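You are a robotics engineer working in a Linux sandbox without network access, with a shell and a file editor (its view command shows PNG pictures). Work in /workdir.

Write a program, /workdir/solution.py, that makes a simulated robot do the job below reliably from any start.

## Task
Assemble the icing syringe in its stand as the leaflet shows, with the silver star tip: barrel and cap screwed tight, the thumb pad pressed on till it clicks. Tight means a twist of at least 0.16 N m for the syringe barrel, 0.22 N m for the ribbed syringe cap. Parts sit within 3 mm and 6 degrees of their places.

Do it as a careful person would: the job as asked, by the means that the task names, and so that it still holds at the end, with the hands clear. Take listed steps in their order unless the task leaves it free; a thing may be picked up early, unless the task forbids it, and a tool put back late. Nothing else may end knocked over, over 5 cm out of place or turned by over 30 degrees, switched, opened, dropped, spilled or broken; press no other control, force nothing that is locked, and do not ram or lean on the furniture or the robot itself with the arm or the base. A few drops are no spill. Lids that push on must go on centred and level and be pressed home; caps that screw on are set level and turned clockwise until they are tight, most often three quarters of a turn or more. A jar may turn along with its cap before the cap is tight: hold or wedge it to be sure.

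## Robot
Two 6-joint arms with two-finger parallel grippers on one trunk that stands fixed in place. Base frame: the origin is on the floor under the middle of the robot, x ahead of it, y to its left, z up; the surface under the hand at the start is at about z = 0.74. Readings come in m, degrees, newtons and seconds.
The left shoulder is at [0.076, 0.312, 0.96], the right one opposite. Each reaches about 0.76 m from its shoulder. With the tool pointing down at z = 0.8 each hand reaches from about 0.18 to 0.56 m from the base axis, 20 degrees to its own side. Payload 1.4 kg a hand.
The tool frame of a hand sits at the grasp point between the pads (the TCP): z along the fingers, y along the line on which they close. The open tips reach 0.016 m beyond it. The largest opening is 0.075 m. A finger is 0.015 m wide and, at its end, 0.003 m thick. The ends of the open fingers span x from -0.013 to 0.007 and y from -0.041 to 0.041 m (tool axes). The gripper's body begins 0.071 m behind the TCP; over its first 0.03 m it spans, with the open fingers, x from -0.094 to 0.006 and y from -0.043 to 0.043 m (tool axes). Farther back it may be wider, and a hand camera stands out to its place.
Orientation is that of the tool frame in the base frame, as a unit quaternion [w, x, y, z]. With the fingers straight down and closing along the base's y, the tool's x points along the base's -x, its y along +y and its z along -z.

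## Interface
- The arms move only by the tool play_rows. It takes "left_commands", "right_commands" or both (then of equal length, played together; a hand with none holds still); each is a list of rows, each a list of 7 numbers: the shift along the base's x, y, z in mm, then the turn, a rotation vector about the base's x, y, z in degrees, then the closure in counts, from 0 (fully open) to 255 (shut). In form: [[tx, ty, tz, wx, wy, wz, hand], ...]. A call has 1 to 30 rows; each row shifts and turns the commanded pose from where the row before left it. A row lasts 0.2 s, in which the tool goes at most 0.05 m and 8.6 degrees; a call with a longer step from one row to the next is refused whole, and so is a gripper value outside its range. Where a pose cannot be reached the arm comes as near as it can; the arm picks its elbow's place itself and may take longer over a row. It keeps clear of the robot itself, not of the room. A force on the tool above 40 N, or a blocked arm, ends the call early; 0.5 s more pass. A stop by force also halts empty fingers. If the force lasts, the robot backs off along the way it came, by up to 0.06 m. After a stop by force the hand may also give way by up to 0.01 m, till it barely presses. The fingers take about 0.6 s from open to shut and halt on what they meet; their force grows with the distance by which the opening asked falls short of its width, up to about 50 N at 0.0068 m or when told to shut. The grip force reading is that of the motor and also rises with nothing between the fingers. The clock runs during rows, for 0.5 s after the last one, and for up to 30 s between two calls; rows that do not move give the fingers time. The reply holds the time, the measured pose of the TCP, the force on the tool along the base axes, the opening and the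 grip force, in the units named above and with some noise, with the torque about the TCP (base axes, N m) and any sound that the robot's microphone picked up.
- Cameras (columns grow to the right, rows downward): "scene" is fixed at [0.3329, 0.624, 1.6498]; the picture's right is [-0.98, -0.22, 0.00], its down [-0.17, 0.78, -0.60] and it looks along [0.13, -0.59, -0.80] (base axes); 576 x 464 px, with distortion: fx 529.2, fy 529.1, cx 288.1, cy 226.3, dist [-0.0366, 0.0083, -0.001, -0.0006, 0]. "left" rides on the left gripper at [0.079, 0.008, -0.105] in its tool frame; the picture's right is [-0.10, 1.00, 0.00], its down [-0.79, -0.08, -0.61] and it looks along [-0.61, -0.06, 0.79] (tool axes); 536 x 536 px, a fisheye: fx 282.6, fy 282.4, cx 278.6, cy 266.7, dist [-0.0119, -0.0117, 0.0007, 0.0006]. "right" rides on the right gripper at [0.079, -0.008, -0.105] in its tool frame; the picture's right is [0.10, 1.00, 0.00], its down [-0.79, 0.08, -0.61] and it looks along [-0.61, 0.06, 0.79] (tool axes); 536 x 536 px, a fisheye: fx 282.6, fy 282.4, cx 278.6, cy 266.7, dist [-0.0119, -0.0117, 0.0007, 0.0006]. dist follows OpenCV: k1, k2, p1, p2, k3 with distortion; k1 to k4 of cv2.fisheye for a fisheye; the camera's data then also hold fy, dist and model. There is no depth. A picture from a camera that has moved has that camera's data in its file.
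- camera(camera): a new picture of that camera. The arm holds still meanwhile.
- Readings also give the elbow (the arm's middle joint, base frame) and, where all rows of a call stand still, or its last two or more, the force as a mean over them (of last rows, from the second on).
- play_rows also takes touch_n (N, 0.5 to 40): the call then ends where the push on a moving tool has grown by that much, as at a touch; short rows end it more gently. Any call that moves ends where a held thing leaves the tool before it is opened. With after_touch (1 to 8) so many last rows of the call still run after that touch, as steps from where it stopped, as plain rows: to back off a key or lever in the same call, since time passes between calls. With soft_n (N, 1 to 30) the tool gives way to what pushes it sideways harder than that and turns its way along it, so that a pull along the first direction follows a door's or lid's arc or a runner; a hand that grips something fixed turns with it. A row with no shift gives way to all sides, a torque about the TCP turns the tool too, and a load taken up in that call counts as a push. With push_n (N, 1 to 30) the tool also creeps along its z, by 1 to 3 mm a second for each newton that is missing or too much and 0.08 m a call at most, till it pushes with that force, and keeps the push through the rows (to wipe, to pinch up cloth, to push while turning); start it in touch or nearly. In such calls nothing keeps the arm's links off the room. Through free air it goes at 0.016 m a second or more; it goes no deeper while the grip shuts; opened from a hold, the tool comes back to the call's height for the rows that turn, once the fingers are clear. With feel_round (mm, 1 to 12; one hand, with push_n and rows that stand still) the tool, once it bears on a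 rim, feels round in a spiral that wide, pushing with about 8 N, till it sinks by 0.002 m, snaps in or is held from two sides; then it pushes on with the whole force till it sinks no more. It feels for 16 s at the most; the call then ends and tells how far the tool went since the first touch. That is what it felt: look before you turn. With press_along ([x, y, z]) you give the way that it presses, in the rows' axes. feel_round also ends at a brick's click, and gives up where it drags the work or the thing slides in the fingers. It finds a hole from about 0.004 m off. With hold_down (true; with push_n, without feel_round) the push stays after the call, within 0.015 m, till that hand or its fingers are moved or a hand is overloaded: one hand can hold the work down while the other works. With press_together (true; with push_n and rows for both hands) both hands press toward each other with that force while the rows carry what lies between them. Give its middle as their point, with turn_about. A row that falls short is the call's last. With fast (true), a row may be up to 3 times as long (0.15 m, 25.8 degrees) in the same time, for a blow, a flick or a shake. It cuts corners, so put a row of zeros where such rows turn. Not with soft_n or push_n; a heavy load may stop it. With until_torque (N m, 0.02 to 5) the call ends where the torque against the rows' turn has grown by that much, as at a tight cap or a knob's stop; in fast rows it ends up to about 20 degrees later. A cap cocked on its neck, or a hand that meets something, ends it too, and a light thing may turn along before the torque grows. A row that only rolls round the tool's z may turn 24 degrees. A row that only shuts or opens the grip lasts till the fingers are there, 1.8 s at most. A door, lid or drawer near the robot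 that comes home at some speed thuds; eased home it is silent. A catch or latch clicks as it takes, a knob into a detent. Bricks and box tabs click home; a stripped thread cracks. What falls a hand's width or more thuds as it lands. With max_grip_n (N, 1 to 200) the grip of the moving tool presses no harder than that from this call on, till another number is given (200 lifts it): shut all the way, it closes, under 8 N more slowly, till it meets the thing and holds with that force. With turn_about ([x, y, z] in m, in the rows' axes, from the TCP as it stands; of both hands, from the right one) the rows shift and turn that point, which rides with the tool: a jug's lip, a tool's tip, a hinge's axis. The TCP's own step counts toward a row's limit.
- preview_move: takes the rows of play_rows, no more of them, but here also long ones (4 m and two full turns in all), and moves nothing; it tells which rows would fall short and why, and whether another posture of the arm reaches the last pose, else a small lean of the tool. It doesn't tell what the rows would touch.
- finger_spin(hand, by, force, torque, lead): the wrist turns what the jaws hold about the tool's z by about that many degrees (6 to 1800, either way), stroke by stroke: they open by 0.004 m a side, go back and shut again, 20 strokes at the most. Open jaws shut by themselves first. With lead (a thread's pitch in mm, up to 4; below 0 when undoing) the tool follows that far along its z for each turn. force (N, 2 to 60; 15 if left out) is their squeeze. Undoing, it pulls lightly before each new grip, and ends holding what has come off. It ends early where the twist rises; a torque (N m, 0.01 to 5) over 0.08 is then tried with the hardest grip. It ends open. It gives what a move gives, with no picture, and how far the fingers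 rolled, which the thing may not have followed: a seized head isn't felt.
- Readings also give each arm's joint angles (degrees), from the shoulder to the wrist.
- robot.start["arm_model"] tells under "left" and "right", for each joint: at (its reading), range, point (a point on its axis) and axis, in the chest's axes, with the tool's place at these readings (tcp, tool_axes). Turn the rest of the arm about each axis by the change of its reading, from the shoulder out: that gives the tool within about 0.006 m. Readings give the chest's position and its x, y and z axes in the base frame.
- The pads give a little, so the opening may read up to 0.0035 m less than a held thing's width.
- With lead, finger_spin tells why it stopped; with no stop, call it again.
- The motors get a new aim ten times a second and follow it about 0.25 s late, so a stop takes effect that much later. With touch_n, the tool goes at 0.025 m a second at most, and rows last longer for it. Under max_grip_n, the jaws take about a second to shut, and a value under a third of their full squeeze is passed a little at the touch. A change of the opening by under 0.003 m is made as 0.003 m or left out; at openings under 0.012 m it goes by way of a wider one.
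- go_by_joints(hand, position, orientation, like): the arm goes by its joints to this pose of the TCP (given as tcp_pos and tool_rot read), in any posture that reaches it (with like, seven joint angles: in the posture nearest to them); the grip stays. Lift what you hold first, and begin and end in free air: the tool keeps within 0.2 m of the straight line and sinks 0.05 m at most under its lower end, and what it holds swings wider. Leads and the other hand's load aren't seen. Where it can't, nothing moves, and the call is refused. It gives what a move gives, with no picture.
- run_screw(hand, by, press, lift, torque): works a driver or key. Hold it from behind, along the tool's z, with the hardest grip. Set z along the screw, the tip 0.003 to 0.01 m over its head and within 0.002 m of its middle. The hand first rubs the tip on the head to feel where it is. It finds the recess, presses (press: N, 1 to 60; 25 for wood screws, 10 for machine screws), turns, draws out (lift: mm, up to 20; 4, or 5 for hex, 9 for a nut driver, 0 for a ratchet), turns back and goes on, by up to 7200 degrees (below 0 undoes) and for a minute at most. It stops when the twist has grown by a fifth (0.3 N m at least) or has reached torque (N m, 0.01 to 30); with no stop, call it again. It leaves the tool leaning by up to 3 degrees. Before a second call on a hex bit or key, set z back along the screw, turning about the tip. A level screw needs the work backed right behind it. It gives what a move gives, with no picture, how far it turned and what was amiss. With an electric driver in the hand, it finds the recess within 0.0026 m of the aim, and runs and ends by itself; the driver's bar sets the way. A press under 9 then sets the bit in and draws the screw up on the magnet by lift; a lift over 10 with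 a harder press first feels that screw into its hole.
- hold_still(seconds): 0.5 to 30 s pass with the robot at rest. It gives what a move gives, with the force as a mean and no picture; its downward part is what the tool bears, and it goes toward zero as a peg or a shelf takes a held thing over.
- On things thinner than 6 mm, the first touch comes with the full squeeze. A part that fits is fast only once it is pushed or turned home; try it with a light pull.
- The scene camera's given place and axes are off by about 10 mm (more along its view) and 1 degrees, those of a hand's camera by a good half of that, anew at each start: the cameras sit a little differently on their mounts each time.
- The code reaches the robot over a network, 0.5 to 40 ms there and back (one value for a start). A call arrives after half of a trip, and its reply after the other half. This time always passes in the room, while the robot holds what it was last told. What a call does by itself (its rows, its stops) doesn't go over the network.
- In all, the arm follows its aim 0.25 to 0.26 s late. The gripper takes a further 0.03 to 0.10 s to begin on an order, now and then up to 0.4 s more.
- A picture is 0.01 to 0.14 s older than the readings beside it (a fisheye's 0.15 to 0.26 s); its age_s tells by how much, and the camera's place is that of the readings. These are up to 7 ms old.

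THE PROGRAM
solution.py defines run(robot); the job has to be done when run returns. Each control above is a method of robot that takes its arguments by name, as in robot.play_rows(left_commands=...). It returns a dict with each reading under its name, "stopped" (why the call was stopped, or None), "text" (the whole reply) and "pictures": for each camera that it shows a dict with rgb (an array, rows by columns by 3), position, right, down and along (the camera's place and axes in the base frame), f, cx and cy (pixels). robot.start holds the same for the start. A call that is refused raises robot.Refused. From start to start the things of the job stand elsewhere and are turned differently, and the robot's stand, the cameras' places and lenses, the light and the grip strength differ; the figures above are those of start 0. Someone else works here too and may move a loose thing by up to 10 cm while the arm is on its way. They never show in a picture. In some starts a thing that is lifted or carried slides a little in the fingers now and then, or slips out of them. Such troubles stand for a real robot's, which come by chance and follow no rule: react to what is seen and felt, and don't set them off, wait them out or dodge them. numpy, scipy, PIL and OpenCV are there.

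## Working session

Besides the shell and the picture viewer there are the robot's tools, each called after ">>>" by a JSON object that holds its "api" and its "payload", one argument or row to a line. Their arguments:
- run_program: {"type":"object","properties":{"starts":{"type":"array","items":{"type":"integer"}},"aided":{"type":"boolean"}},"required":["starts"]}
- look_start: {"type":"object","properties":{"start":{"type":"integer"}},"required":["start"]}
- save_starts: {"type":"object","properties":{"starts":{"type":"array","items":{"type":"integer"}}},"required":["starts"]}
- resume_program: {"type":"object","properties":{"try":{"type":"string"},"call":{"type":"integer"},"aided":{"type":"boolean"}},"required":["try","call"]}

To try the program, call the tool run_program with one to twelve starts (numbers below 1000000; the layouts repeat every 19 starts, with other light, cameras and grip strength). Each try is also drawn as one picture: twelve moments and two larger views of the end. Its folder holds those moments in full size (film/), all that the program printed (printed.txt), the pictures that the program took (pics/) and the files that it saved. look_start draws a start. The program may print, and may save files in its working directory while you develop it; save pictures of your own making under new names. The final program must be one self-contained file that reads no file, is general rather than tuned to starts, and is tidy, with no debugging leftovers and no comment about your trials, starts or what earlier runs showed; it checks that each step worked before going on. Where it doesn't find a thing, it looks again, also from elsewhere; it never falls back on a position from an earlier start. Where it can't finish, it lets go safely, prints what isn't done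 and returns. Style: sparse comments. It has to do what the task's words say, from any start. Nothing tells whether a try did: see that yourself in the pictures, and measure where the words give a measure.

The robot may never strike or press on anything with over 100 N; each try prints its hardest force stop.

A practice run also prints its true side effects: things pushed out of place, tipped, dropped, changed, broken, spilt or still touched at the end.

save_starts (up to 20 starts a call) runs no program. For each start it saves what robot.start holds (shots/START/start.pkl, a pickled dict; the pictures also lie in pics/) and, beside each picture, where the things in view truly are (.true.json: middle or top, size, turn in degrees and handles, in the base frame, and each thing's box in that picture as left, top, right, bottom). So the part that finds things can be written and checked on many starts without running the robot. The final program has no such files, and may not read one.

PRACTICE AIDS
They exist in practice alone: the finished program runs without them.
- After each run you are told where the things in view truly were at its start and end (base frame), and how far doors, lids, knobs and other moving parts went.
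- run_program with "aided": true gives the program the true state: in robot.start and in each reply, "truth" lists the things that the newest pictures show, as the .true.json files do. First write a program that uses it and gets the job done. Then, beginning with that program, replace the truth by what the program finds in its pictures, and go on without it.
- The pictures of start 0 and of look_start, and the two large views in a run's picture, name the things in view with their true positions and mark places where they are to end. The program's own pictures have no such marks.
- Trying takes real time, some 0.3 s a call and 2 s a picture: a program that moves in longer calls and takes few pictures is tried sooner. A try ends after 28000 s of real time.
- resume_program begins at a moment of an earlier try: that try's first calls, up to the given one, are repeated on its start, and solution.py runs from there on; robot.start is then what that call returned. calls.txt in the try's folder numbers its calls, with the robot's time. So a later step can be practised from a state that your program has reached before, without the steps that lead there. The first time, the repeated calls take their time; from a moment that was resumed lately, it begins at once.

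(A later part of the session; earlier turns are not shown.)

```bash
cd /workdir && cat src/geo.py src/chain.py src/lens.py src/shape.py src/view.py src/parts.py
```

```text
import cv2
import numpy as np
from scipy import ndimage
from scipy.linalg import block_diag
from scipy.spatial.transform import Rotation

X, Y, Z = np.eye(3)
DOWN = np.diag([-1.0, 1.0, -1.0])
rad, deg, norm = np.radians, np.degrees, np.linalg.norm


def unit(v):
    v = np.asarray(v, float)
    return v / np.maximum(norm(v, axis=-1, keepdims=True), 1e-12)


def rot(v):
    return Rotation.from_rotvec(v).as_matrix()


def rotvec(R):
    return Rotation.from_matrix(R).as_rotvec()


def spin(axis, angle):
    K, a = np.cross(np.eye(3), axis), np.asarray(angle)[..., None, None]
    return np.eye(3) + np.sin(a) * K + (1 - np.cos(a)) * (K @ K)


def angle(a, b):
    return deg(np.arccos(np.clip(np.sum(unit(a) * unit(b), -1), -1, 1)))


def align(a, b):
    """The least rotation that takes direction a to direction b."""
    c = np.cross(a, b)
    if norm(c) < 1e-9:
        c = np.cross(a, X if abs(a[0]) < 0.9 else Y)
    return rot(unit(c) * rad(angle(a, b)))


def pose(R=np.eye(3), p=(0, 0, 0)):
    R, p = np.asarray(R, float), np.asarray(p, float)
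    T = np.zeros(np.broadcast_shapes(R.shape[:-2], p.shape[:-1]) + (4, 4))
    T[..., :3, :3], T[..., :3, 3], T[..., 3, 3] = R, p, 1
    return T


def inv(T):
    R = np.swapaxes(T[..., :3, :3], -1, -2)
    return pose(R, -(R @ T[..., :3, 3:])[..., 0])


def apply(T, P):
    return np.asarray(P) @ np.swapaxes(T[..., :3, :3], -1, -2) + (T[:3, 3] if T.ndim == 2 else T[..., None, :3, 3])


def shifted(T, d):
    return pose(T[..., :3, :3], T[..., :3, 3] + d)


def nudged(T, d):
    """T shifted by d[:3] and turned about its own origin by d[3:], both in the outer frame."""
    return pose(rot(d[3:]) @ T[:3, :3], T[:3, 3] + d[:3])


def offset(A, B):
    """The nudge that takes pose A to pose B."""
    return np.r_[B[:3, 3] - A[:3, 3], rotvec(B[:3, :3] @ A[:3, :3].T)]


def leaning(heading, lean, roll=0.0):
    """Tool axes with the fingers leaning from straight down toward a heading (degrees)."""
    return spin(Z, rad(heading)) @ spin(Y, -rad(lean)) @ DOWN @ spin(Z, rad(roll))


def twists(R, p):
    """Shifts along the axes R and turns about them at p, as motions of the whole space."""
    return np.block([[R, np.cross(p, R.T).T], [np.zeros((3, 3)), R]])


def ramp(x, a, b):
    return np.float32(np.clip((x - a) / (b - a), 0, 1))


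def spread(mm, degrees):
    """Standard deviations of a pose."""
    return np.r_[np.ones(3) * mm / 1000, np.ones(3) * rad(degrees)]


def grid(*axes):
    return np.stack(np.meshgrid(*axes, indexing='ij'), -1).reshape(-1, len(axes))
from geo import *


class Chain:
    """Closed-form kinematics of one arm, in angles that mean the same for both arms."""
    USED = [0, 1, 3, 4, 5, 6]
    ZERO = rad([0, 0, 90, 90, 90, 0])
    SHOULDER = np.array([0.02, 0.96])
    UPPER, FORE, WRIST = 0.264, np.array([0.245, 0.06]), 0.074
    TCP = np.array([0.044, 0.0, 0.1663])

    def __init__(self, model, side):
        self.base = np.array([*model['point'][0][:2], 0.0])
        self.sign = np.array([-1, 1, 1, 1, 1, 1] if side == 'left' else [1, 1, 1, 1, -1, -1])
        self.range = np.sort((rad(model['range'])[self.USED].T - self.ZERO) * self.sign, axis=0)

    def angles(self, reading):
        return (rad(reading)[self.USED] - self.ZERO) * self.sign

    def links(self, q):
        """Points on and directions of the six joint axes, and the tool's pose."""
        q = np.moveaxis(np.asarray(q, float), -1, 0)
        R1 = spin(Z, q[0])
        R2, R3, R4 = (R1 @ spin(Y, a) for a in np.cumsum(q[1:4], axis=0))
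        R5 = R4 @ spin(X, q[4])
        R = R5 @ spin(Z, q[5]) @ DOWN
        shoulder = self.base + R1 @ [self.SHOULDER[0], 0, self.SHOULDER[1]]
        elbow = shoulder + R2 @ [0, 0, self.UPPER]
        pitch = elbow + R3 @ [self.FORE[0], 0, self.FORE[1]]
        wrist = pitch - R4 @ [0, 0, self.WRIST]
        points = np.stack([self.base + 0 * wrist, shoulder, elbow, pitch, wrist, wrist], -2)
        axes = np.stack([R1 @ Z, R1 @ Y, R1 @ Y, R1 @ Y, R4 @ X, R5 @ Z], -2)
        return points, axes, pose(R, wrist + R @ self.TCP)

    def forward(self, q):
        return self.links(q)[2]

    def jacobian(self, q):
        points, axes, T = self.links(q)
        return np.vstack([np.cross(axes, T[:3, 3] - points).T, axes.T])

    def inverse(self, T, error=0):
        """Joint angles, and how many degrees they keep from their limits (negative: out of reach)."""
        R = T[..., :3, :3]
        wrist = T[..., :3, 3] - R @ self.TCP - self.base
        heading = np.arctan2(wrist[..., 1], wrist[..., 0])
        M = spin(Z, -heading) @ R @ DOWN
        pitch = np.arctan2(M[..., 0, 2], M[..., 2, 2])
        yaw = -np.arcsin(np.clip(M[..., 1, 2], -1, 1))
        roll = np.arctan2(M[..., 1, 0], M[..., 1, 1])
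        r = norm(wrist[..., :2], axis=-1) + self.WRIST * np.sin(pitch) - self.SHOULDER[0]
        h = wrist[..., 2] + self.WRIST * np.cos(pitch) - self.SHOULDER[1]
        fore = norm(self.FORE)
        cos = (r * r + h * h - self.UPPER ** 2 - fore ** 2) / (2 * self.UPPER * fore)
        bend = np.arccos(np.clip(cos, -1, 1))
        shoulder = np.arctan2(r, h) - np.arctan2(fore * np.sin(bend), self.UPPER + fore * np.cos(bend))
        elbow = bend - np.arctan2(*self.FORE)
        q = np.stack([heading, shoulder, elbow, pitch - shoulder - elbow, yaw, roll], -1) - error
        slack = deg(np.minimum(q - self.range[0], self.range[1] - q).min(-1))
        stretch = np.where(cos < 1, (deg(bend) - 16) / 2, -8 - 100 * (cos - 1))
        return q, np.minimum(slack, np.minimum(stretch, 200 * (norm(wrist[..., :2], axis=-1) - 0.07)))
from geo import *


class Lens:
    def __init__(self, pic):
        self.f = np.array([pic['f'], pic['fy']])
        self.c = np.array([pic['cx'], pic['cy']])
        self.k = np.r_[np.asarray(pic['dist'])[3::-1], 1]

    def project(self, P):
        r = np.maximum(norm(P[..., :2], axis=-1), 1e-9)
        t = np.minimum(np.arctan2(r, P[..., 2]), 1.5)
        return self.c + self.f * P[..., :2] * (t * np.polyval(self.k, t * t) / r)[..., None]

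    def rays(self, uv):
        m = (np.asarray(uv, float) - self.c) / self.f
        d = np.maximum(norm(m, axis=-1), 1e-9)
        t = d
        for _ in range(6):
            t = d / np.polyval(self.k, t * t)
        return np.concatenate([m * (np.sin(t) / d)[..., None], np.cos(t)[..., None]], -1)


def camera_pose(pic):
    R = np.array([pic['right'], pic['down'], pic['along']]).T
    return pose(Rotation.from_matrix(R).as_matrix(), pic['position'])
from geo import *


class Shape:
    """A solid of turned and extruded pieces (given in mm): its edges, and a voxel grid for what it hides."""

    def __init__(self, turned=(), prisms=(), cuts=(), lines=(), step=1.5, voxel=0.5, clear=False):
        self.step, self.voxel, self.clear = step, voxel, clear
        self.creases, self.cones = [], []
        for profile, *at in turned:
            self._turn(np.array(profile, float), np.array([*(at[0] if at else (0, 0)), 0.0]))
        for outline, z0, z1 in prisms:
            self._extrude(np.array(outline, float), z0, z1, 1)
        for outline, z0, z1 in cuts:
            self._extrude(np.array(outline, float), z0, z1, -1)
        for r, z in lines:
            e = self._circle(r)
            self._add(r * e + z * Z, np.cross(Z, e), e, e, 2)
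        P, tangent, n1, n2, kind, edge = map(np.concatenate, zip(*self.creases))
        self.cones = np.array(self.cones).reshape(-1, 8) / ([1000] * 5 + [1] * 3)
        self.box = np.array([P.min(0), P.max(0)]) / 1000
        self._fill(turned, prisms, cuts)
        P, e = P / 1000, 0.0015 * voxel
        real = np.where(kind == 1, self.holds(P + e * unit(n1 - n2)) & self.holds(P + e * unit(n2 - n1)),
                        self.holds(P - e * (n1 + n2)))
        self.P, self.tangent, self.n1, self.n2, self.kind, self.edge = (v[real] for v in (P, tangent, n1, n2, kind, edge))
        self._hollow()

    def _circle(self, r):
        a = np.linspace(0, 2 * np.pi, max(12, int(2 * np.pi * r / self.step)), endpoint=False)
        return np.stack([np.cos(a), np.sin(a), 0 * a], -1)

    def _add(self, P, tangent, n1, n2, kind):
        one = np.ones(len(P), int)
        self.creases.append([P, tangent + 0 * P, n1 + 0 * P, n2 + 0 * P, kind * one, len(self.creases) * one])

    def _turn(self, profile, at):
        d = np.roll(profile, -1, 0) - profile
        normals = unit(d[:, ::-1] * [1, -1])
        for i, (r, z) in enumerate(profile):
            a, b = normals[i - 1], normals[i]
            if r > 0:
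                e = self._circle(r)
                self._add(at + r * e + z * Z, np.cross(Z, e), a[0] * e + a[1] * Z, b[0] * e + b[1] * Z,
                          int(a[0] * b[1] < a[1] * b[0]))
            n = int(norm(d[i]) / self.step) if b[0] > 0.2 else 0
            for t in (np.arange(n) + 0.5) / max(n, 1):
                self.cones.append([*at, *(profile[i] + t * d[i]), *b, len(self.creases) - 1])

    def _extrude(self, outline, z0, z1, side):
        d = np.roll(outline, -1, 0) - outline
        normals = side * unit(np.c_[d[:, 1], -d[:, 0], 0 * d[:, 0]])
        for i, corner in enumerate(outline):
            n = max(1, int(norm(d[i]) / self.step))
            P = np.c_[corner + np.outer((np.arange(n) + 0.5) / n, d[i]), np.zeros(n)]
            self._add(P + z1 * Z, unit([*d[i], 0]), normals[i], Z, 0)
            self._add(P + z0 * Z, unit([*d[i], 0]), normals[i], -side * Z, int(side < 0))
            n = int((z1 - z0) / self.step)
            P = np.r_[corner, 0] + np.outer(z0 + (np.arange(n) + 0.5) / max(n, 1) * (z1 - z0), Z)
            self._add(P, Z, normals[i - 1], normals[i], int(side * np.cross(normals[i - 1], normals[i])[2] < 0))

    def _fill(self, turned, prisms, cuts):
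        self.low, high = self.box * 1000 + [[-2 * self.voxel], [2 * self.voxel]]
        x, y, z = (np.arange(a, b, self.voxel) + self.voxel / 2 for a, b in zip(self.low, high))
        grid = np.zeros((len(x), len(y), len(z)), bool)
        for profile, *at in turned:
            cx, cy = at[0] if at else (0, 0)
            r = np.round(np.hypot(x[:, None] - cx, y - cy) * 10).astype(int)
            section = np.zeros((r.max() + 1, 10 * int(z[-1] - z[0] + 2)), np.uint8)
            cv2.fillPoly(section, [np.int32(np.round((np.array(profile)[:, ::-1] - [z[0], 0]) * 10))], 1)
            grid |= (section[:, np.round((z - z[0]) * 10).astype(int)] > 0)[r]
        for pieces, value in ((prisms, True), (cuts, False)):
            for outline, z0, z1 in pieces:
                plan = np.zeros(grid.shape[:2], np.uint8)
                corners = (np.array(outline)[:, ::-1] - [y[0], x[0]]) / self.voxel
                cv2.fillPoly(plan, [np.int32(np.round(corners * 16))], 1, shift=4)
                grid[(plan > 0)[..., None] & (z > z0) & (z < z1)] = value
        self.grid = grid

    def _hollow(self):
        grid, self.grid = self.grid, ndimage.binary_erosion(self.grid)
        skin = (np.argwhere(grid & ~self.grid) + 0.5) * self.voxel + self.low
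        self.skin = np.random.default_rng(0).permutation(skin)[:3000] / 1000

    def holds(self, P):
        i = np.clip(((P * 1000 - self.low) / self.voxel).astype(np.int32), 0, np.array(self.grid.shape) - 1)
        return self.grid[i[..., 0], i[..., 1], i[..., 2]]

    def hides(self, P, eye):
        """Which of the points this solid hides from the eye."""
        d = unit(eye - P) + 1e-12
        a, b = (self.box[:, None] - P) / d
        near = np.maximum(np.minimum(a, b).max(1), 0.002 * self.voxel)
        far = np.minimum(np.maximum(a, b).min(1), norm(eye - P, axis=1))
        hit = near < far
        t = near[hit, None] + (far - near)[hit, None] * np.linspace(0, 1, 40) ** 1.3
        hit[hit] = self.holds(P[hit, None] + t[..., None] * d[hit, None]).any(1)
        return hit

    def contours(self, eye):
        """The edge points that the eye sees: place, tangent, outward side, kind (0 outline, 1 crease, 2 line), number."""
        to = unit(eye - self.P)
        f1, f2 = np.sum(to * self.n1, 1), np.sum(to * self.n2, 1)
        outline = (self.kind == 0) & (f1 * f2 < 0)
        crease = (np.minimum(f1, f2) > 0) & (np.sum(self.n1 * self.n2, 1) < 0.9)
        keep = outline | crease | ((self.kind == 2) & (f1 > 0.25))
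        at, (r, z, nr, nz, number) = self.cones[:, :3], self.cones[:, 3:].T
        e = eye - at
        cos = (r * nr - nz * (e[:, 2] - z)) / (nr * np.maximum(np.hypot(e[:, 0], e[:, 1]), 1e-6))
        found = [(self.P[keep], self.tangent[keep], (self.n1 + self.n2)[keep],
                  np.where(self.kind == 2, 2, ~outline)[keep], self.edge[keep])]
        for side in (-1, 1):
            a = np.arctan2(e[:, 1], e[:, 0]) + side * np.arccos(np.clip(cos, -1, 1))
            out = np.stack([np.cos(a), np.sin(a), 0 * a], -1)
            cone = (at + r[:, None] * out + np.outer(z, Z), np.outer(nr, Z) - nz[:, None] * out,
                    nr[:, None] * out + np.outer(nz, Z), np.zeros(len(a), int), 1000 + number.astype(int))
            found.append([v[abs(cos) < 1] for v in cone])
        found = [np.concatenate(v) for v in zip(*found)]
        seen = ~self.hides(found[0], eye) & ~self.holds(found[0] + unit(found[2]) * 0.003 * self.voxel)
        return [v[seen] for v in found]
from shape import *
from lens import *

TONES = np.float32([[1 / 3, 1.22, 0.71], [1 / 3, 0, -1.42], [1 / 3, -1.22, 0.71]])


def sample(image, uv):
    uv = np.float32(uv).reshape(-1, *uv.shape[-2:])
    return cv2.remap(image, uv[..., 0], uv[..., 1], cv2.INTER_LINEAR, borderMode=cv2.BORDER_REPLICATE)


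class View:
    def __init__(self, pic):
        self.lens = Lens(pic)
        self.rgb = pic['rgb']
        self.image = cv2.GaussianBlur(np.float32(pic['rgb']), (0, 0), 0.6)
        self.cast = np.zeros(3, np.float32)
        self.cues = {}
        v, u = np.indices(self.image.shape[:2])
        self.free = np.float32(np.hypot(u - self.lens.c[0], v - self.lens.c[1]) < 290)
        self.free[:2] = self.free[-2:] = self.free[:, :2] = self.free[:, -2:] = 0

    def project(self, P):
        return self.lens.project(apply(inv(self.pose), P))

    def cue(self, colour):
        """How well each pixel fits a named colour, from 0 to 1. Odd is whatever is neither board nor table."""
        if not self.cues:
            r, g, b = np.moveaxis(np.log(self.image + 12) - self.cast, 2, 0)
            u, w = r - g, b - g
            self.cues = dict(blue=ramp(w - u, -0.02, 0.12) * ramp(u, 0.1, 0) * ramp(g, 3.7, 4.0),
                             wood=ramp(u - w, 0.2, 0.3) * ramp(u, -0.02, 0.05) * ramp(u, 0.33, 0.23),
                             pink=ramp(u, 0.22, 0.38) * ramp(w, -0.25, -0.1),
                             green=ramp(u, 0.03, -0.05) * ramp(w, -0.18, -0.33),
                             white=ramp(u - w, 0.33, 0.22) * ramp(u - w, -0.14, -0.04) * ramp(abs(u), 0.2, 0.12)
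                             * ramp(g, 4.2, 4.55), odd=1)
            tone = cv2.GaussianBlur(np.dstack([u, w, g]), (0, 0), 0.8)
            for ground, usual in (('blue', [-0.11, 0.1, 4.5]), ('wood', [0.13, -0.26, 5.0])):
                bare = tone[::3, ::3][(self.cues[ground] * self.free)[::3, ::3] > 0.9]
                d = tone - np.float32(np.median(bare, 0) if len(bare) > 100 else usual)
                self.cues['odd'] *= np.maximum.reduce([ramp(np.hypot(d[..., 0], d[..., 1]), 0.04, 0.1),
                                                       ramp(d[..., 2], 0.25, 0.4), ramp(d[..., 2], -0.6, -0.9)])
        return self.cues.get(colour)

    def grain(self):
        """Edge strength and direction (as a doubled angle), blurred to allow for a coarse search."""
        if 'grain' not in self.cues:
            log = np.log(self.image + 25)
            gx, gy = (cv2.Sobel(log, -1, *d, scale=0.125) for d in ((1, 0), (0, 1)))
            size = np.sqrt(np.mean(gx * gx + gy * gy, 2))
            field = np.dstack([np.mean(gx * gx - gy * gy, 2), np.mean(2 * gx * gy, 2)])
            self.cues['grain'] = cv2.GaussianBlur(field / (size * (size + 0.04) + 1e-6)[..., None], (0, 0), 1.5)
        return self.cues['grain']

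    def frame(self, C, contours):
        """Contour points as pixels, with their outward direction and their pixel shift per metre of motion."""
        P, tangent, out = contours[:3]
        probes = P + np.concatenate([np.stack([0 * P, tangent, out]), 0 * P + np.eye(3)[:, None]]) * 1e-4
        uv = self.lens.project(apply(inv(C), probes))
        across = unit(uv[1] - uv[0])[:, ::-1] * [1, -1]
        across *= np.where(np.sum(across * (uv[2] - uv[0]), 1) < 0, -1, 1)[:, None]
        return uv[0], across, np.sum((uv[3:] - uv[0]) * across, -1).T / 1e-4

    def edges(self, C, contours, reach, cue=None):
        """Look across each contour point for its edge. C is the camera's pose in the points' frame.
        Gives the points, the pixel shift per metre of their motion, the shift found and how sure it is."""
        uv, across, gain = self.frame(C, contours)
        along, kind = across[:, ::-1] * [1, -1], contours[3]
        h = 0.5 if reach < 7 else 1.0
        s = np.arange(-np.ceil(reach) - 2, np.ceil(reach) + 2.01, h)
        line = uv[:, None] + s[:, None] * across[:, None]
        left, middle, right = (sample(self.image, line + k * along[:, None]) @ TONES for k in (-1.2, 0, 1.2))
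        profile = (left + middle + right) / 3
        level = ndimage.uniform_filter1d(profile[..., 0], int(8 / h) + 1, axis=1) + 25
        strength = np.sqrt(np.gradient(profile, h, axis=1) ** 2 @ np.ones(3, np.float32)) / level
        askew = np.sqrt((right - left) ** 2 @ np.ones(3, np.float32)) / 2.4 / level
        if np.any(kind == 2):
            ridge = ndimage.gaussian_filter1d(profile[..., 0], 0.9 / h, axis=1, order=2) / h ** 2 / level
            strength = np.where(kind[:, None] == 2, 2.5 * np.maximum(ridge, 0), strength)
        merit = strength / (strength + 0.06) / (1 + (2 * askew / (strength + 0.01)) ** 4)
        if cue is not None:
            c, k = sample(cue, line), int(2 / h)
            inside, outside = np.roll(c, k, 1), np.roll(c, -k, 1)
            merit *= np.where(kind[:, None] == 0, (0.15 + 0.85 * inside) * (1 - 0.7 * outside), 0.6)
        peak = (strength > np.roll(strength, 1, 1)) & (strength >= np.roll(strength, -1, 1)) & (abs(s) <= reach)
        merit *= peak * (sample(self.free, line) > 0.99)
        i = np.argmax(merit * np.exp(-(s / reach) ** 2), 1).clip(1, len(s) - 2)
        n = np.arange(len(uv))
        a, b, c = (strength[n, i + k] for k in (-1, 0, 1))
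        shift = s[i] + h * np.clip(0.5 * (a - c) / np.minimum(a - 2 * b + c, -1e-9), -1, 1)
        return contours[0], gain, shift, merit[n, i]


def normal_equations(rows, shift, weight, reach):
    """Robust least squares of edge shifts: the information matrix and vector."""
    weight = weight / (1 + (shift / (0.4 * reach)) ** 2) / (0.5 * reach) ** 2
    return rows.T @ (rows * weight[:, None]), rows.T @ (weight * shift)
from shape import *

TABLE, BOARD = 0.74, 0.75


def polygon(r, n, start=0.0):
    return [(r * np.cos(a), r * np.sin(a)) for a in start + np.arange(n) * 2 * np.pi / n]


def hexagon(flats):
    return polygon(flats / np.sqrt(3), 6, np.pi / 6)


def rectangle(x0, x1, y0, y1):
    return [(x0, y0), (x1, y0), (x1, y1), (x0, y1)]


def wings(r, w, reach):
    a = np.arcsin(w / r)
    half = [(reach - w + w * np.cos(t), w * np.sin(t)) for t in np.linspace(-np.pi / 2, np.pi / 2, 13)]
    half += [(r * np.cos(t), r * np.sin(t)) for t in np.linspace(a, np.pi - a, 25)]
    return half + [(-x, -y) for x, y in half]


def shapes():
    posts = [([(0, 11), (3.7, 11), (3.7, 54), (0, 54)], p) for p in polygon(26.2, 6)]
    return {
        'table': Shape(prisms=[(rectangle(-322, 490, -681, 681), -40, -10)], step=15, voxel=5),
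        'board': Shape(prisms=[(rectangle(-69.2, 69.2, -399.2, 399.2), -10, 0)], step=6, voxel=2),
        'block': Shape(prisms=[(rectangle(-20.1, 20.1, 162.2, 255.4), 0, 36)], step=2.5, voxel=1),
        'plain tip': Shape([([(0, 36), (9, 36), (9, 48), (12, 48), (12, 57), (8.5, 57), (8.5, 40), (0, 40)], (0, 237))]),
        'leaflet': Shape(prisms=[([(0, 0), (193, 0), (193, 3), (7, 3), (136, 262), (132, 265)], -210, 210)], step=8, voxel=2),
        'stand': Shape([([(0, 0), (60, 0), (60, 14.5), (0, 14.5)],),
                        ([(13.8, 52), (32.1, 52), (32.1, 64), (18, 64), (18, 56), (13.8, 56)],)] + posts,
                       cuts=[(hexagon(40.5), 56, 64.01)], step=2),
        'nose': Shape([([(9.3, 0), (13, 0), (13, 18), (16.7, 18), (16.7, 29.9), (9.3, 29.9)],)],
                      [(hexagon(40), 0, 19.7)], [(polygon(9.6, 24), -1, 19.9)]),
        'tip': Shape([([(0, 0), (5.4, 0), (9.2, 35), (9.2, 44.1), (12, 44.1), (12, 53), (8.5, 53), (7, 20), (0, 20)],)]),
        'barrel': Shape([([(0, 0), (22, 0), (22, 92.3), (19.4, 92.3), (19.4, 112), (0, 112)],)],
                        lines=[(22, 25.4 + 14.06 * i) for i in range(5)], clear=True),
        'roll': Shape([([(0, 0), (13.4, 0), (16, 4), (16, 58), (13.4, 62), (0, 62)],)]),
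        'plunger': Shape([([(0, 0), (14.5, 0), (16.5, 3), (16.5, 8.9), (6, 8.9), (6, 76), (3.9, 76), (3.9, 82),
                            (2.8, 84), (0, 84)],)]),
        'grip': Shape(prisms=[(wings(25.5, 9.2, 53), 0, 9)], cuts=[(polygon(19.6, 60), 0, 9)]),
        'cap': Shape([([(20, 0), (24.5, 0), (24.5, 17), (6.2, 17), (6.2, 15), (20, 15)],)]),
        'pad': Shape([([(4.4, 0), (8.8, 0), (8.8, 6), (16, 10.2), (16, 19.9), (0, 19.9), (0, 10), (4.4, 10)],)], step=1.2)}


COLOURS = {'table': 'wood', 'board': 'blue', 'block': 'odd', 'leaflet': 'odd', 'stand': 'odd', 'nose': 'pink',
           'barrel': 'odd', 'roll': 'green', 'plunger': 'white', 'grip': 'pink', 'cap': 'white', 'pad': 'pink'}
```

```bash
cd /workdir && cat src/hand.py src/belief.py src/arm.py
```

```text
from view import *

OPEN = 0.075
MOUNTS = {'left': pose(rot(rad([-28.45, -31.3, 91.75])), [0.079, 0.0078, -0.1047]),
          'right': pose(rot(rad([-30.6, -27.7, 81.1])), [0.079, -0.0078, -0.1042])}
FINGER = np.array([[-43.5, 0, -40.4], [-17.8, 0, -0.7], [-4.2, 0, 15.1], [6.5, 0, 14.75], [6.9, 2.45, 14.5],
                   [7.1, 7.15, -12.5], [7.3, 22.8, -50.7]]) / 1000


def both_fingers(P, gap):
    P = P + [0, gap / 2, 0]
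    return np.r_[P, P * [1, -1, 1]]


def hand_corners(gap):
    finger = np.array([[7, 0, 16], [7, 3, 16], [-6, 0, 16], [-6, 3, 16], [-18, 0, 0], [-18, 5, 0], [7, 24, -50],
                       [-55, 0, -33], [-55, 15, -33], [-94, 0, -48], [-94, 24, -50]]) / 1000
    a = np.arange(12) * np.pi / 6
    rings = [np.c_[r * np.cos(a) + x, r * np.sin(a), z + 0 * a] for x, r, z in
             ((-44, 51, -61), (-44, 35, -120), (-44, 35, -175), (82, 18, -108), (82, 18, -136))]
    return np.r_[both_fingers(finger, gap), np.concatenate(rings) / 1000]


def hand_distance(P, gap, camera=True):
    """Roughly how far points in the tool's frame are from the hand."""
    x, y, z = np.moveaxis(np.float32(P) * 1000, -1, 0)
    y, r = abs(y) - gap * 500, np.hypot(x + 44, y)
    outer = np.minimum(y - 5.2 + 0.17 * z, 0.92 * (y - 2 + 0.42 * z))
    back = np.minimum(0.7 * (z - x - 20), 0.36 * (2.6 * z - x + 28))
    finger = np.maximum.reduce([-y, outer, y - 25, x - 7, back, -94 - x, z - 16, -70 - z])
    body = np.minimum(np.maximum.reduce([r - 51, z + 61, -101 - z]), np.maximum.reduce([r - 35, z + 70, -200 - z]))
    d = np.minimum(finger, body)
    if camera:
        d = np.minimum(d, norm(np.float32(P) * 1000 - np.float32([82, 0, -122]), axis=-1) - 20)
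    return d / 1000


def hand_hides(P, eye, gap):
    """Which points the hand hides from another camera; all in the tool's frame."""
    d, t = unit(eye - P), np.full(len(P), 0.002)
    hidden = np.zeros(len(P), bool)
    for _ in range(14):
        step = hand_distance(P + t[:, None] * d, gap)
        hidden |= step < 0.0008
        t = np.minimum(t + np.maximum(step, 0.003), norm(eye - P, axis=1))
    return hidden


def hand_mask(view, mount, gap):
    """Where the picture shows the hand that carries its camera."""
    end = [[-45, 0, -40], [-18, 0, -0.7], [-4, 0, 15], [7, 0, 15], [7, 2.5, 15], [7, 7.2, -12.5], [7, 0, -12.5]]
    root = [[7, 7.2, -12.5], [7, 0, -12.5], [-45, 0, -40], [7.5, 24, -50], [8, 25, -72], [8, 0, -72], [-60, 0, -72],
            [-60, 25, -72]]
    mask, t = np.zeros(view.free.shape, np.uint8), np.linspace(0, 1, 5)[:, None, None, None]
    for piece in (end, root):
        for P in np.split(both_fingers(np.array(piece) / 1000, gap), 2):
            P = (P * t + P[:, None] * (1 - t)).reshape(-1, 3)
            cv2.fillConvexPoly(mask, cv2.convexHull(np.int32(view.lens.project(apply(inv(mount), P)))), 1)
    uv = view.lens.project(apply(inv(mount), [[0.008, y, -0.062] for y in np.linspace(-0.062, 0.062, 15)]))
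    cv2.fillPoly(mask, [np.int32(np.r_[uv, [[uv[-1, 0], 600], [uv[0, 0], 600]]])], 1)
    return cv2.dilate(mask, np.ones((5, 5), np.uint8))


def fit_mount(views, side):
    """The camera's true place on the hand, from the outline of the open fingers."""
    sides = np.array([[0, -1, 0], [0, -1, 0], [0, -1, 1], [0, 0, 1], [0, 1, 0], [0, 1, 0]], float)
    P, tangent, out = [], [], []
    for a, b, facing in zip(FINGER, FINGER[1:], sides):
        n = max(2, int(norm(b - a) / 0.0015))
        P += list(a + np.outer((np.arange(n) + 0.5) / n, b - a))
        tangent, out = tangent + [unit(b - a)] * n, out + [facing] * n
    outline = [both_fingers(np.array(P), OPEN), both_fingers(np.array(tangent), 0), both_fingers(np.array(out), 0),
               np.zeros(2 * len(P), int)]
    x, sigma = np.zeros(6), spread(5, 0.4)
    for reach in (25, 25, 20, 12, 8, 6, 4, 3, 2, 2, 2):
        C, H, g = nudged(MOUNTS[side], x), np.diag(sigma ** -2), -x / sigma ** 2
        for view in views:
            P, gain, shift, weight = view.edges(C, outline, reach, ramp(view.image.max(2), 85, 55))
            h, b = normal_equations(-np.c_[gain, np.cross(P - C[:3, 3], gain)], shift, weight, reach)
            H, g = H + h, g + b
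        x += np.linalg.solve(H, g)
    return nudged(MOUNTS[side], x)
from parts import *
from hand import *


class Belief:
    """One Gaussian over the errors of the arms and the poses of the things."""

    def __init__(self):
        self.x, self.P = np.zeros(0), np.zeros((0, 0))

    def claim(self, sigma):
        self.x, self.P = np.r_[self.x, 0 * sigma], block_diag(self.P, np.diag(sigma ** 2))
        return slice(len(self.x) - len(sigma), len(self.x))

    def fade(self, slot, keep, sigma):
        self.x[slot] *= keep
        self.P[slot] *= np.reshape(keep, (-1, 1))
        self.P[:, slot] *= keep
        self.P[slot, slot] += np.diag(sigma ** 2)


class Thing:
    def __init__(self, name, shape, belief):
        self.name, self.shape, self.belief = name, shape, belief
        self.colour = COLOURS.get(name)
        self.middle = shape.box.mean(0)
        self.size = norm(shape.skin - self.middle, axis=1).max()
        self.height = shape.box[1, 2]
        self.slot = belief.claim(np.zeros(6))
        self.base = self.parent = None
        self.fixed = False

    @property
    def known(self):
        return self.base is not None

    def put(self, T, sigma, parent=None):
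        """Set the pose, given in the room's frame. The thing then rides on its parent, a thing or an arm."""
        self.parent = parent
        self.base = (T if parent is None else inv(parent.pose) @ T) @ pose(p=self.middle)
        self.belief.fade(self.slot, 0, sigma)

    def loosen(self, sigma):
        self.belief.fade(self.slot, 1, sigma)

    @property
    def pose(self):
        T = nudged(self.base, self.belief.x[self.slot]) @ pose(p=-self.middle)
        return T if self.parent is None else self.parent.pose @ T

    @property
    def centre(self):
        return apply(self.pose, self.middle)

    def jacobian(self):
        J = np.zeros((6, len(self.belief.x))) if self.parent is None else self.parent.jacobian()
        J[:, self.slot] = twists(np.eye(3) if self.parent is None else self.parent.pose[:3, :3], self.centre)
        return J


class Sighting:
    """The edges of one solid in one picture."""

    def __init__(self, view, thing, screens=()):
        self.view, self.thing, self.screens = view, thing, screens
        self.eye, self.reach, self.score, self.count = None, 40.0, 0.0, 0.0

    def outline(self, T, C):
        """The contour points in view, found anew when the viewpoint has changed."""
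        C = inv(T) @ C
        if self.eye is None or angle(C[:3, 3] - self.thing.middle, self.eye - self.thing.middle) > 0.7:
            self.eye, shape = C[:3, 3], self.thing.shape
            points = shape.contours(self.eye)
            uv = self.view.lens.project(apply(inv(C), points[0]))
            keep = np.zeros(len(uv), bool) if not len(uv) else sample(self.view.free, uv)[0] > 0.5
            if self.thing.name == 'table':
                keep &= points[3] == 0
            for hides in self.screens:
                if keep.any():
                    keep[keep] = ~hides(apply(T, points[0][keep]), apply(T, self.eye))
            self.points = [v[keep] for v in points]
            self.weight = np.minimum(1, 0.11 * shape.step / norm(self.points[0] - self.eye, axis=1))
            self.count = self.weight.sum()
        return self.points

    def measure(self, T, C, reach, play=1):
        """What the edges say about the solid's motion, as information on a twist of the room's frame."""
        points = self.outline(T, C)
        if self.count < 4:
            self.score = 0.0
            return np.zeros((6, 6)), np.zeros(6)
        P, gain, shift, merit = self.view.edges(inv(T) @ C, points, reach, self.view.cue(self.thing.colour))
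        P, gain = apply(T, P), gain @ T[:3, :3].T
        self.rows = np.c_[gain, np.cross(P, gain)]
        plain = points[3] != 1
        weight = self.weight * merit * np.where(plain, 1, 0.6 if reach < 4 else 0.1)
        H, g = normal_equations(self.rows, shift, weight, reach)
        centre = apply(T, self.thing.middle)
        A = twists(np.eye(3), centre) * spread(0.7 * norm(centre - C[:3, 3]), 0.1)
        K = np.linalg.inv(np.eye(6) + H @ A @ A.T)
        left = shift - self.rows @ np.linalg.solve(H + np.linalg.inv(play ** 2 * A @ A.T), g)
        self.score = np.average(np.minimum(merit / 0.3, 1) * np.exp(-left ** 2), weights=self.weight * (plain + 0.3))
        return K @ H, K @ g


def screen(thing):
    """A test for which points the thing hides from an eye."""
    back, shape = inv(thing.pose), thing.shape
    return lambda P, eye: shape.hides(apply(back, P), apply(back, eye))


def overlap(a, b, eye):
    near = [max(norm(t.centre - eye), t.size) for t in (a, b)]
    return angle(a.centre - eye, b.centre - eye) < deg(np.arcsin(a.size / near[0]) + np.arcsin(b.size / near[1]))


def absorb(belief, arm, sightings):
    """Update the belief from one picture. Things that do not show where they are expected are left out."""
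    x0, P0 = belief.x.copy(), belief.P
    P, used = P0, list(sightings)
    for turn in range(14):
        C, moves = arm.pose @ arm.mount, arm.jacobian()
        H, g, before = np.zeros_like(P0), np.zeros_like(x0), belief.x
        for s in used:
            T, J = s.thing.pose, s.thing.jacobian() - moves
            if turn == 0:
                s.measure(T, C, 2)
            if s.count >= 4:
                doubt = np.sqrt(np.mean(np.sum(s.rows @ (J @ P @ J.T) * s.rows, 1)))
                s.reach = np.clip(2.5 * doubt, max(2, 0.6 * s.reach if turn else 3), s.reach)
                h, b = s.measure(T, C, s.reach)
                trust = 1 if s.thing.colour or s.reach < 6 else 0.3
                H, g = H + trust * J.T @ h @ J, g + trust * J.T @ b
        P = np.linalg.solve(np.eye(len(x0)) + P0 @ H, P0)
        step = x0 + P @ (g + H @ (before - x0)) - before
        belief.x = before + step
        if all(s.reach == 2 for s in used if s.count >= 4):
            good = [s for s in used if s.score > 0.3]
            if len(good) == len(used) and step @ H @ step < 3:
                break
            used = good
    belief.P = (P + P.T) / 2
from belief import *
from chain import *


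class Arm:
    """One arm. Poses are true ones in the room's frame; joint angles are those that the motors read."""
    STIFFNESS = np.array([80, 80, 80, 12, 10, 10])
    LEAD = rad([[0.4, 1.45, 1.3, 1.0, 0.8, 0.8], [0.4, 1.25, 0.8, 1.0, 0.8, 0.8]])
    GRAIN = rad([0.12, 0.3, 0.2, 0.3, 0.2, 0.2])
    DRIFT = rad([0.15, 0.05, 0.05, 0.5, 0.5, 0.35])
    PIVOT = pose(p=[0.5, 0, 0.8])

    def __init__(self, robot, side, belief):
        self.robot, self.side, self.belief = robot, side, belief
        self.sign = 1 if side == 'left' else -1
        self.chain = Chain(robot.start['arm_model'][side], side)
        self.offsets = belief.claim(rad([0.5, 0.15, 0.15, 3, 1.5, 3]))
        self.drift = belief.claim(self.DRIFT)
        self.footing = belief.claim(spread(np.array([10, 4, 3]), 0.5))
        self.mount, self.cast = MOUNTS[side], np.zeros(3, np.float32)
        self.lead, self.closure, self.held = self.LEAD.copy(), 0, None
        self.read(robot.start)
        self.aim, self.seen_at = self.chain.forward(self.q), self.q

    def read(self, reply):
        self.reply = reply
        q = self.chain.angles(reply[self.side + '_joint angles'])
        J = self.chain.jacobian(q)[:3]
        miss = reply[self.side + '_tcp_pos'] - self.chain.forward(q)[:3, 3]
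        self.q = q + J.T @ np.linalg.solve(J @ J.T + 0.01 * np.eye(3), miss)
        self.gap = reply[self.side + '_finger_gap']
        self.force = np.array(reply[self.side + '_force'])

    def errors(self):
        x = self.belief.x
        return nudged(self.PIVOT, x[self.footing]) @ inv(self.PIVOT), x[self.offsets] + x[self.drift]

    def links(self, q):
        W, error = self.errors()
        points, axes, T = self.chain.links(q + error)
        return apply(W, points), axes @ W[:3, :3].T, W @ T

    def solve(self, T):
        W, error = self.errors()
        return self.chain.inverse(inv(W) @ T, error)

    @property
    def pose(self):
        return self.links(self.q)[2]

    def jacobian(self):
        points, axes, _ = self.links(self.q)
        J = np.zeros((6, len(self.belief.x)))
        J[:, self.offsets] = J[:, self.drift] = np.c_[np.cross(points, axes), axes].T
        J[:, self.footing] = twists(np.eye(3), self.PIVOT[:3, 3])
        return J

    def motion_at(self, point, q=None):
        """How a point that rides with the hand shifts, and the hand turns, with each joint."""
        points, axes, _ = self.links(self.q if q is None else q)
        return np.c_[np.cross(axes, point - points), axes].T

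    def picture(self):
        view = View(self.robot.camera(camera=self.side)['pictures'][self.side])
        way = norm(self.q - self.seen_at)
        keep = np.full(6, np.exp(-way ** 2 - 0.2 * way))
        keep[0] *= 0.5 if abs(self.q - self.seen_at)[0] > rad(0.1) else 0.97
        self.belief.fade(self.drift, keep, self.DRIFT * np.sqrt(1.01 - keep ** 2))
        self.seen_at = self.q
        return view

    def play(self, commands, **options):
        """Play joint commands, one a row. Tells whether they all ran."""
        rows, aims = [], [self.aim]
        for T in self.chain.forward(np.reshape(commands, (-1, 6))):
            d = offset(aims[-1], T)
            n = int(max(norm(d[:3]) / 0.045, deg(norm(d[3:])) / 8)) + 1
            rows += [[*map(float, d[:3] * 1000 / n), *map(float, deg(d[3:]) / n), self.closure]] * n
            aims += [nudged(aims[-1], d * (i + 1) / n) for i in range(n)]
        for i in range(0, len(rows), 30):
            reply = self.robot.play_rows(**{self.side + '_commands': rows[i:i + 30]}, **options)
            self.read(reply)
            self.aim = aims[min(i + 30, len(rows))]
            if reply['stopped'] or 'out of reach' in reply['text']:
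                self.aim = self.chain.forward(self.q)
                return False
        return True

    def bridged(self, path):
        """Commands that lead each moving joint by as much as its friction makes it trail."""
        path = np.reshape(path, (-1, 6))
        commands, anchor, way = [], self.q, np.zeros(6)
        for k, q in enumerate(path):
            ahead = path[min(k + 1, len(path) - 1)] - anchor
            moves = abs(ahead) > self.GRAIN / 2
            way, anchor = np.where(moves, np.sign(ahead), way), np.where(moves, q, anchor)
            commands.append(q + np.where(way > 0, self.lead[1], 0) - np.where(way < 0, self.lead[0], 0))
        return np.array(commands), way

    def follow(self, path, load=0, learn=True):
        """Go through joint angles; load is a further lead for each row, which makes the hand push."""
        path, start = np.reshape(path, (-1, 6)), self.q
        commands, way = self.bridged(path)
        commands = commands + load
        done = self.play(np.r_[commands, commands[-1:]])
        note('      follow', self.side[0], len(path), 'miss', np.round(deg(self.q - path[-1]), 2).tolist(), 'way', way.astype(int).tolist(), 'F', self.force.tolist())
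        if done and learn:
            trail = (commands[-1] - self.q) * way
            for j in np.flatnonzero(way):
                i = int(way[j] > 0)
                self.lead[i, j] += 0.7 * (np.clip(trail[j], *(self.LEAD[i, j] * np.array([0.5, 2.2]))) - self.lead[i, j])
        return done

    def line(self, goal, step=0.008, start=None):
        """Joint angles along a straight line to a pose, and their least slack."""
        start = self.pose if start is None else start
        d = offset(start, goal)
        n = int(max(norm(d[:3]) / step, norm(d[3:]) / step * 0.15)) + 1
        path, slack = self.solve(np.array([nudged(start, d * (i + 1) / n) for i in range(n)]))
        return path, slack.min()

    def sweep(self, goal, start=None):
        """Joint angles along an eased straight line of the joints."""
        start = self.q if start is None else start
        n = int(np.max(deg(abs(goal - start)) / [3, 3, 3, 5, 5, 7])) + 2
        t = np.arange(1, n + 1) / n
        return start + np.outer(0.6 * t + 0.4 * (0.5 - 0.5 * np.cos(np.pi * t)), goal - start)

    def settle(self, goal, point=None, allow=spread(1.2, 1.0), tries=5):
        """Bring a point of the hand within the allowed error, moving only such joints as help."""
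        point = goal[:3, 3] if point is None else point
        choices = (np.arange(1, 64)[:, None] >> np.arange(6)) & 1
        for _ in range(tries):
            here = apply(self.pose @ inv(goal), point)
            miss = np.r_[point - here, offset(self.pose, goal)[3:]] / allow
            if abs(miss).max() < 1:
                return True
            J = self.motion_at(here) / allow[:, None] * choices[:, None]
            Jt = np.swapaxes(J, 1, 2)
            steps = np.linalg.solve(Jt @ J + np.eye(6) / rad(3) ** 2, (Jt @ miss)[..., None])
            cost = np.sum(((J @ steps)[..., 0] - miss) ** 2, 1) + np.sum((J * self.GRAIN * 0.6) ** 2, (1, 2))
            cost += 1e3 * np.any((abs(steps[..., 0]) < 0.55 * self.GRAIN) & (choices > 0), 1)
            if cost.min() > 1e3 or not self.follow(self.q + steps[np.argmin(cost), :, 0]):
                break
        return False

    def relax(self):
        return self.play(self.q + (self.LEAD[1] - self.LEAD[0]) / 2)

    def counts(self, gap):
        return int(np.clip(round((OPEN - gap) / OPEN * 255), 0, 255))

    def set_gap(self, gap, newtons=200):
        self.closure = self.counts(gap)
        self.read(self.robot.play_rows(**{self.side + '_commands': [[0] * 6 + [self.closure]]}, max_grip_n=newtons))
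```

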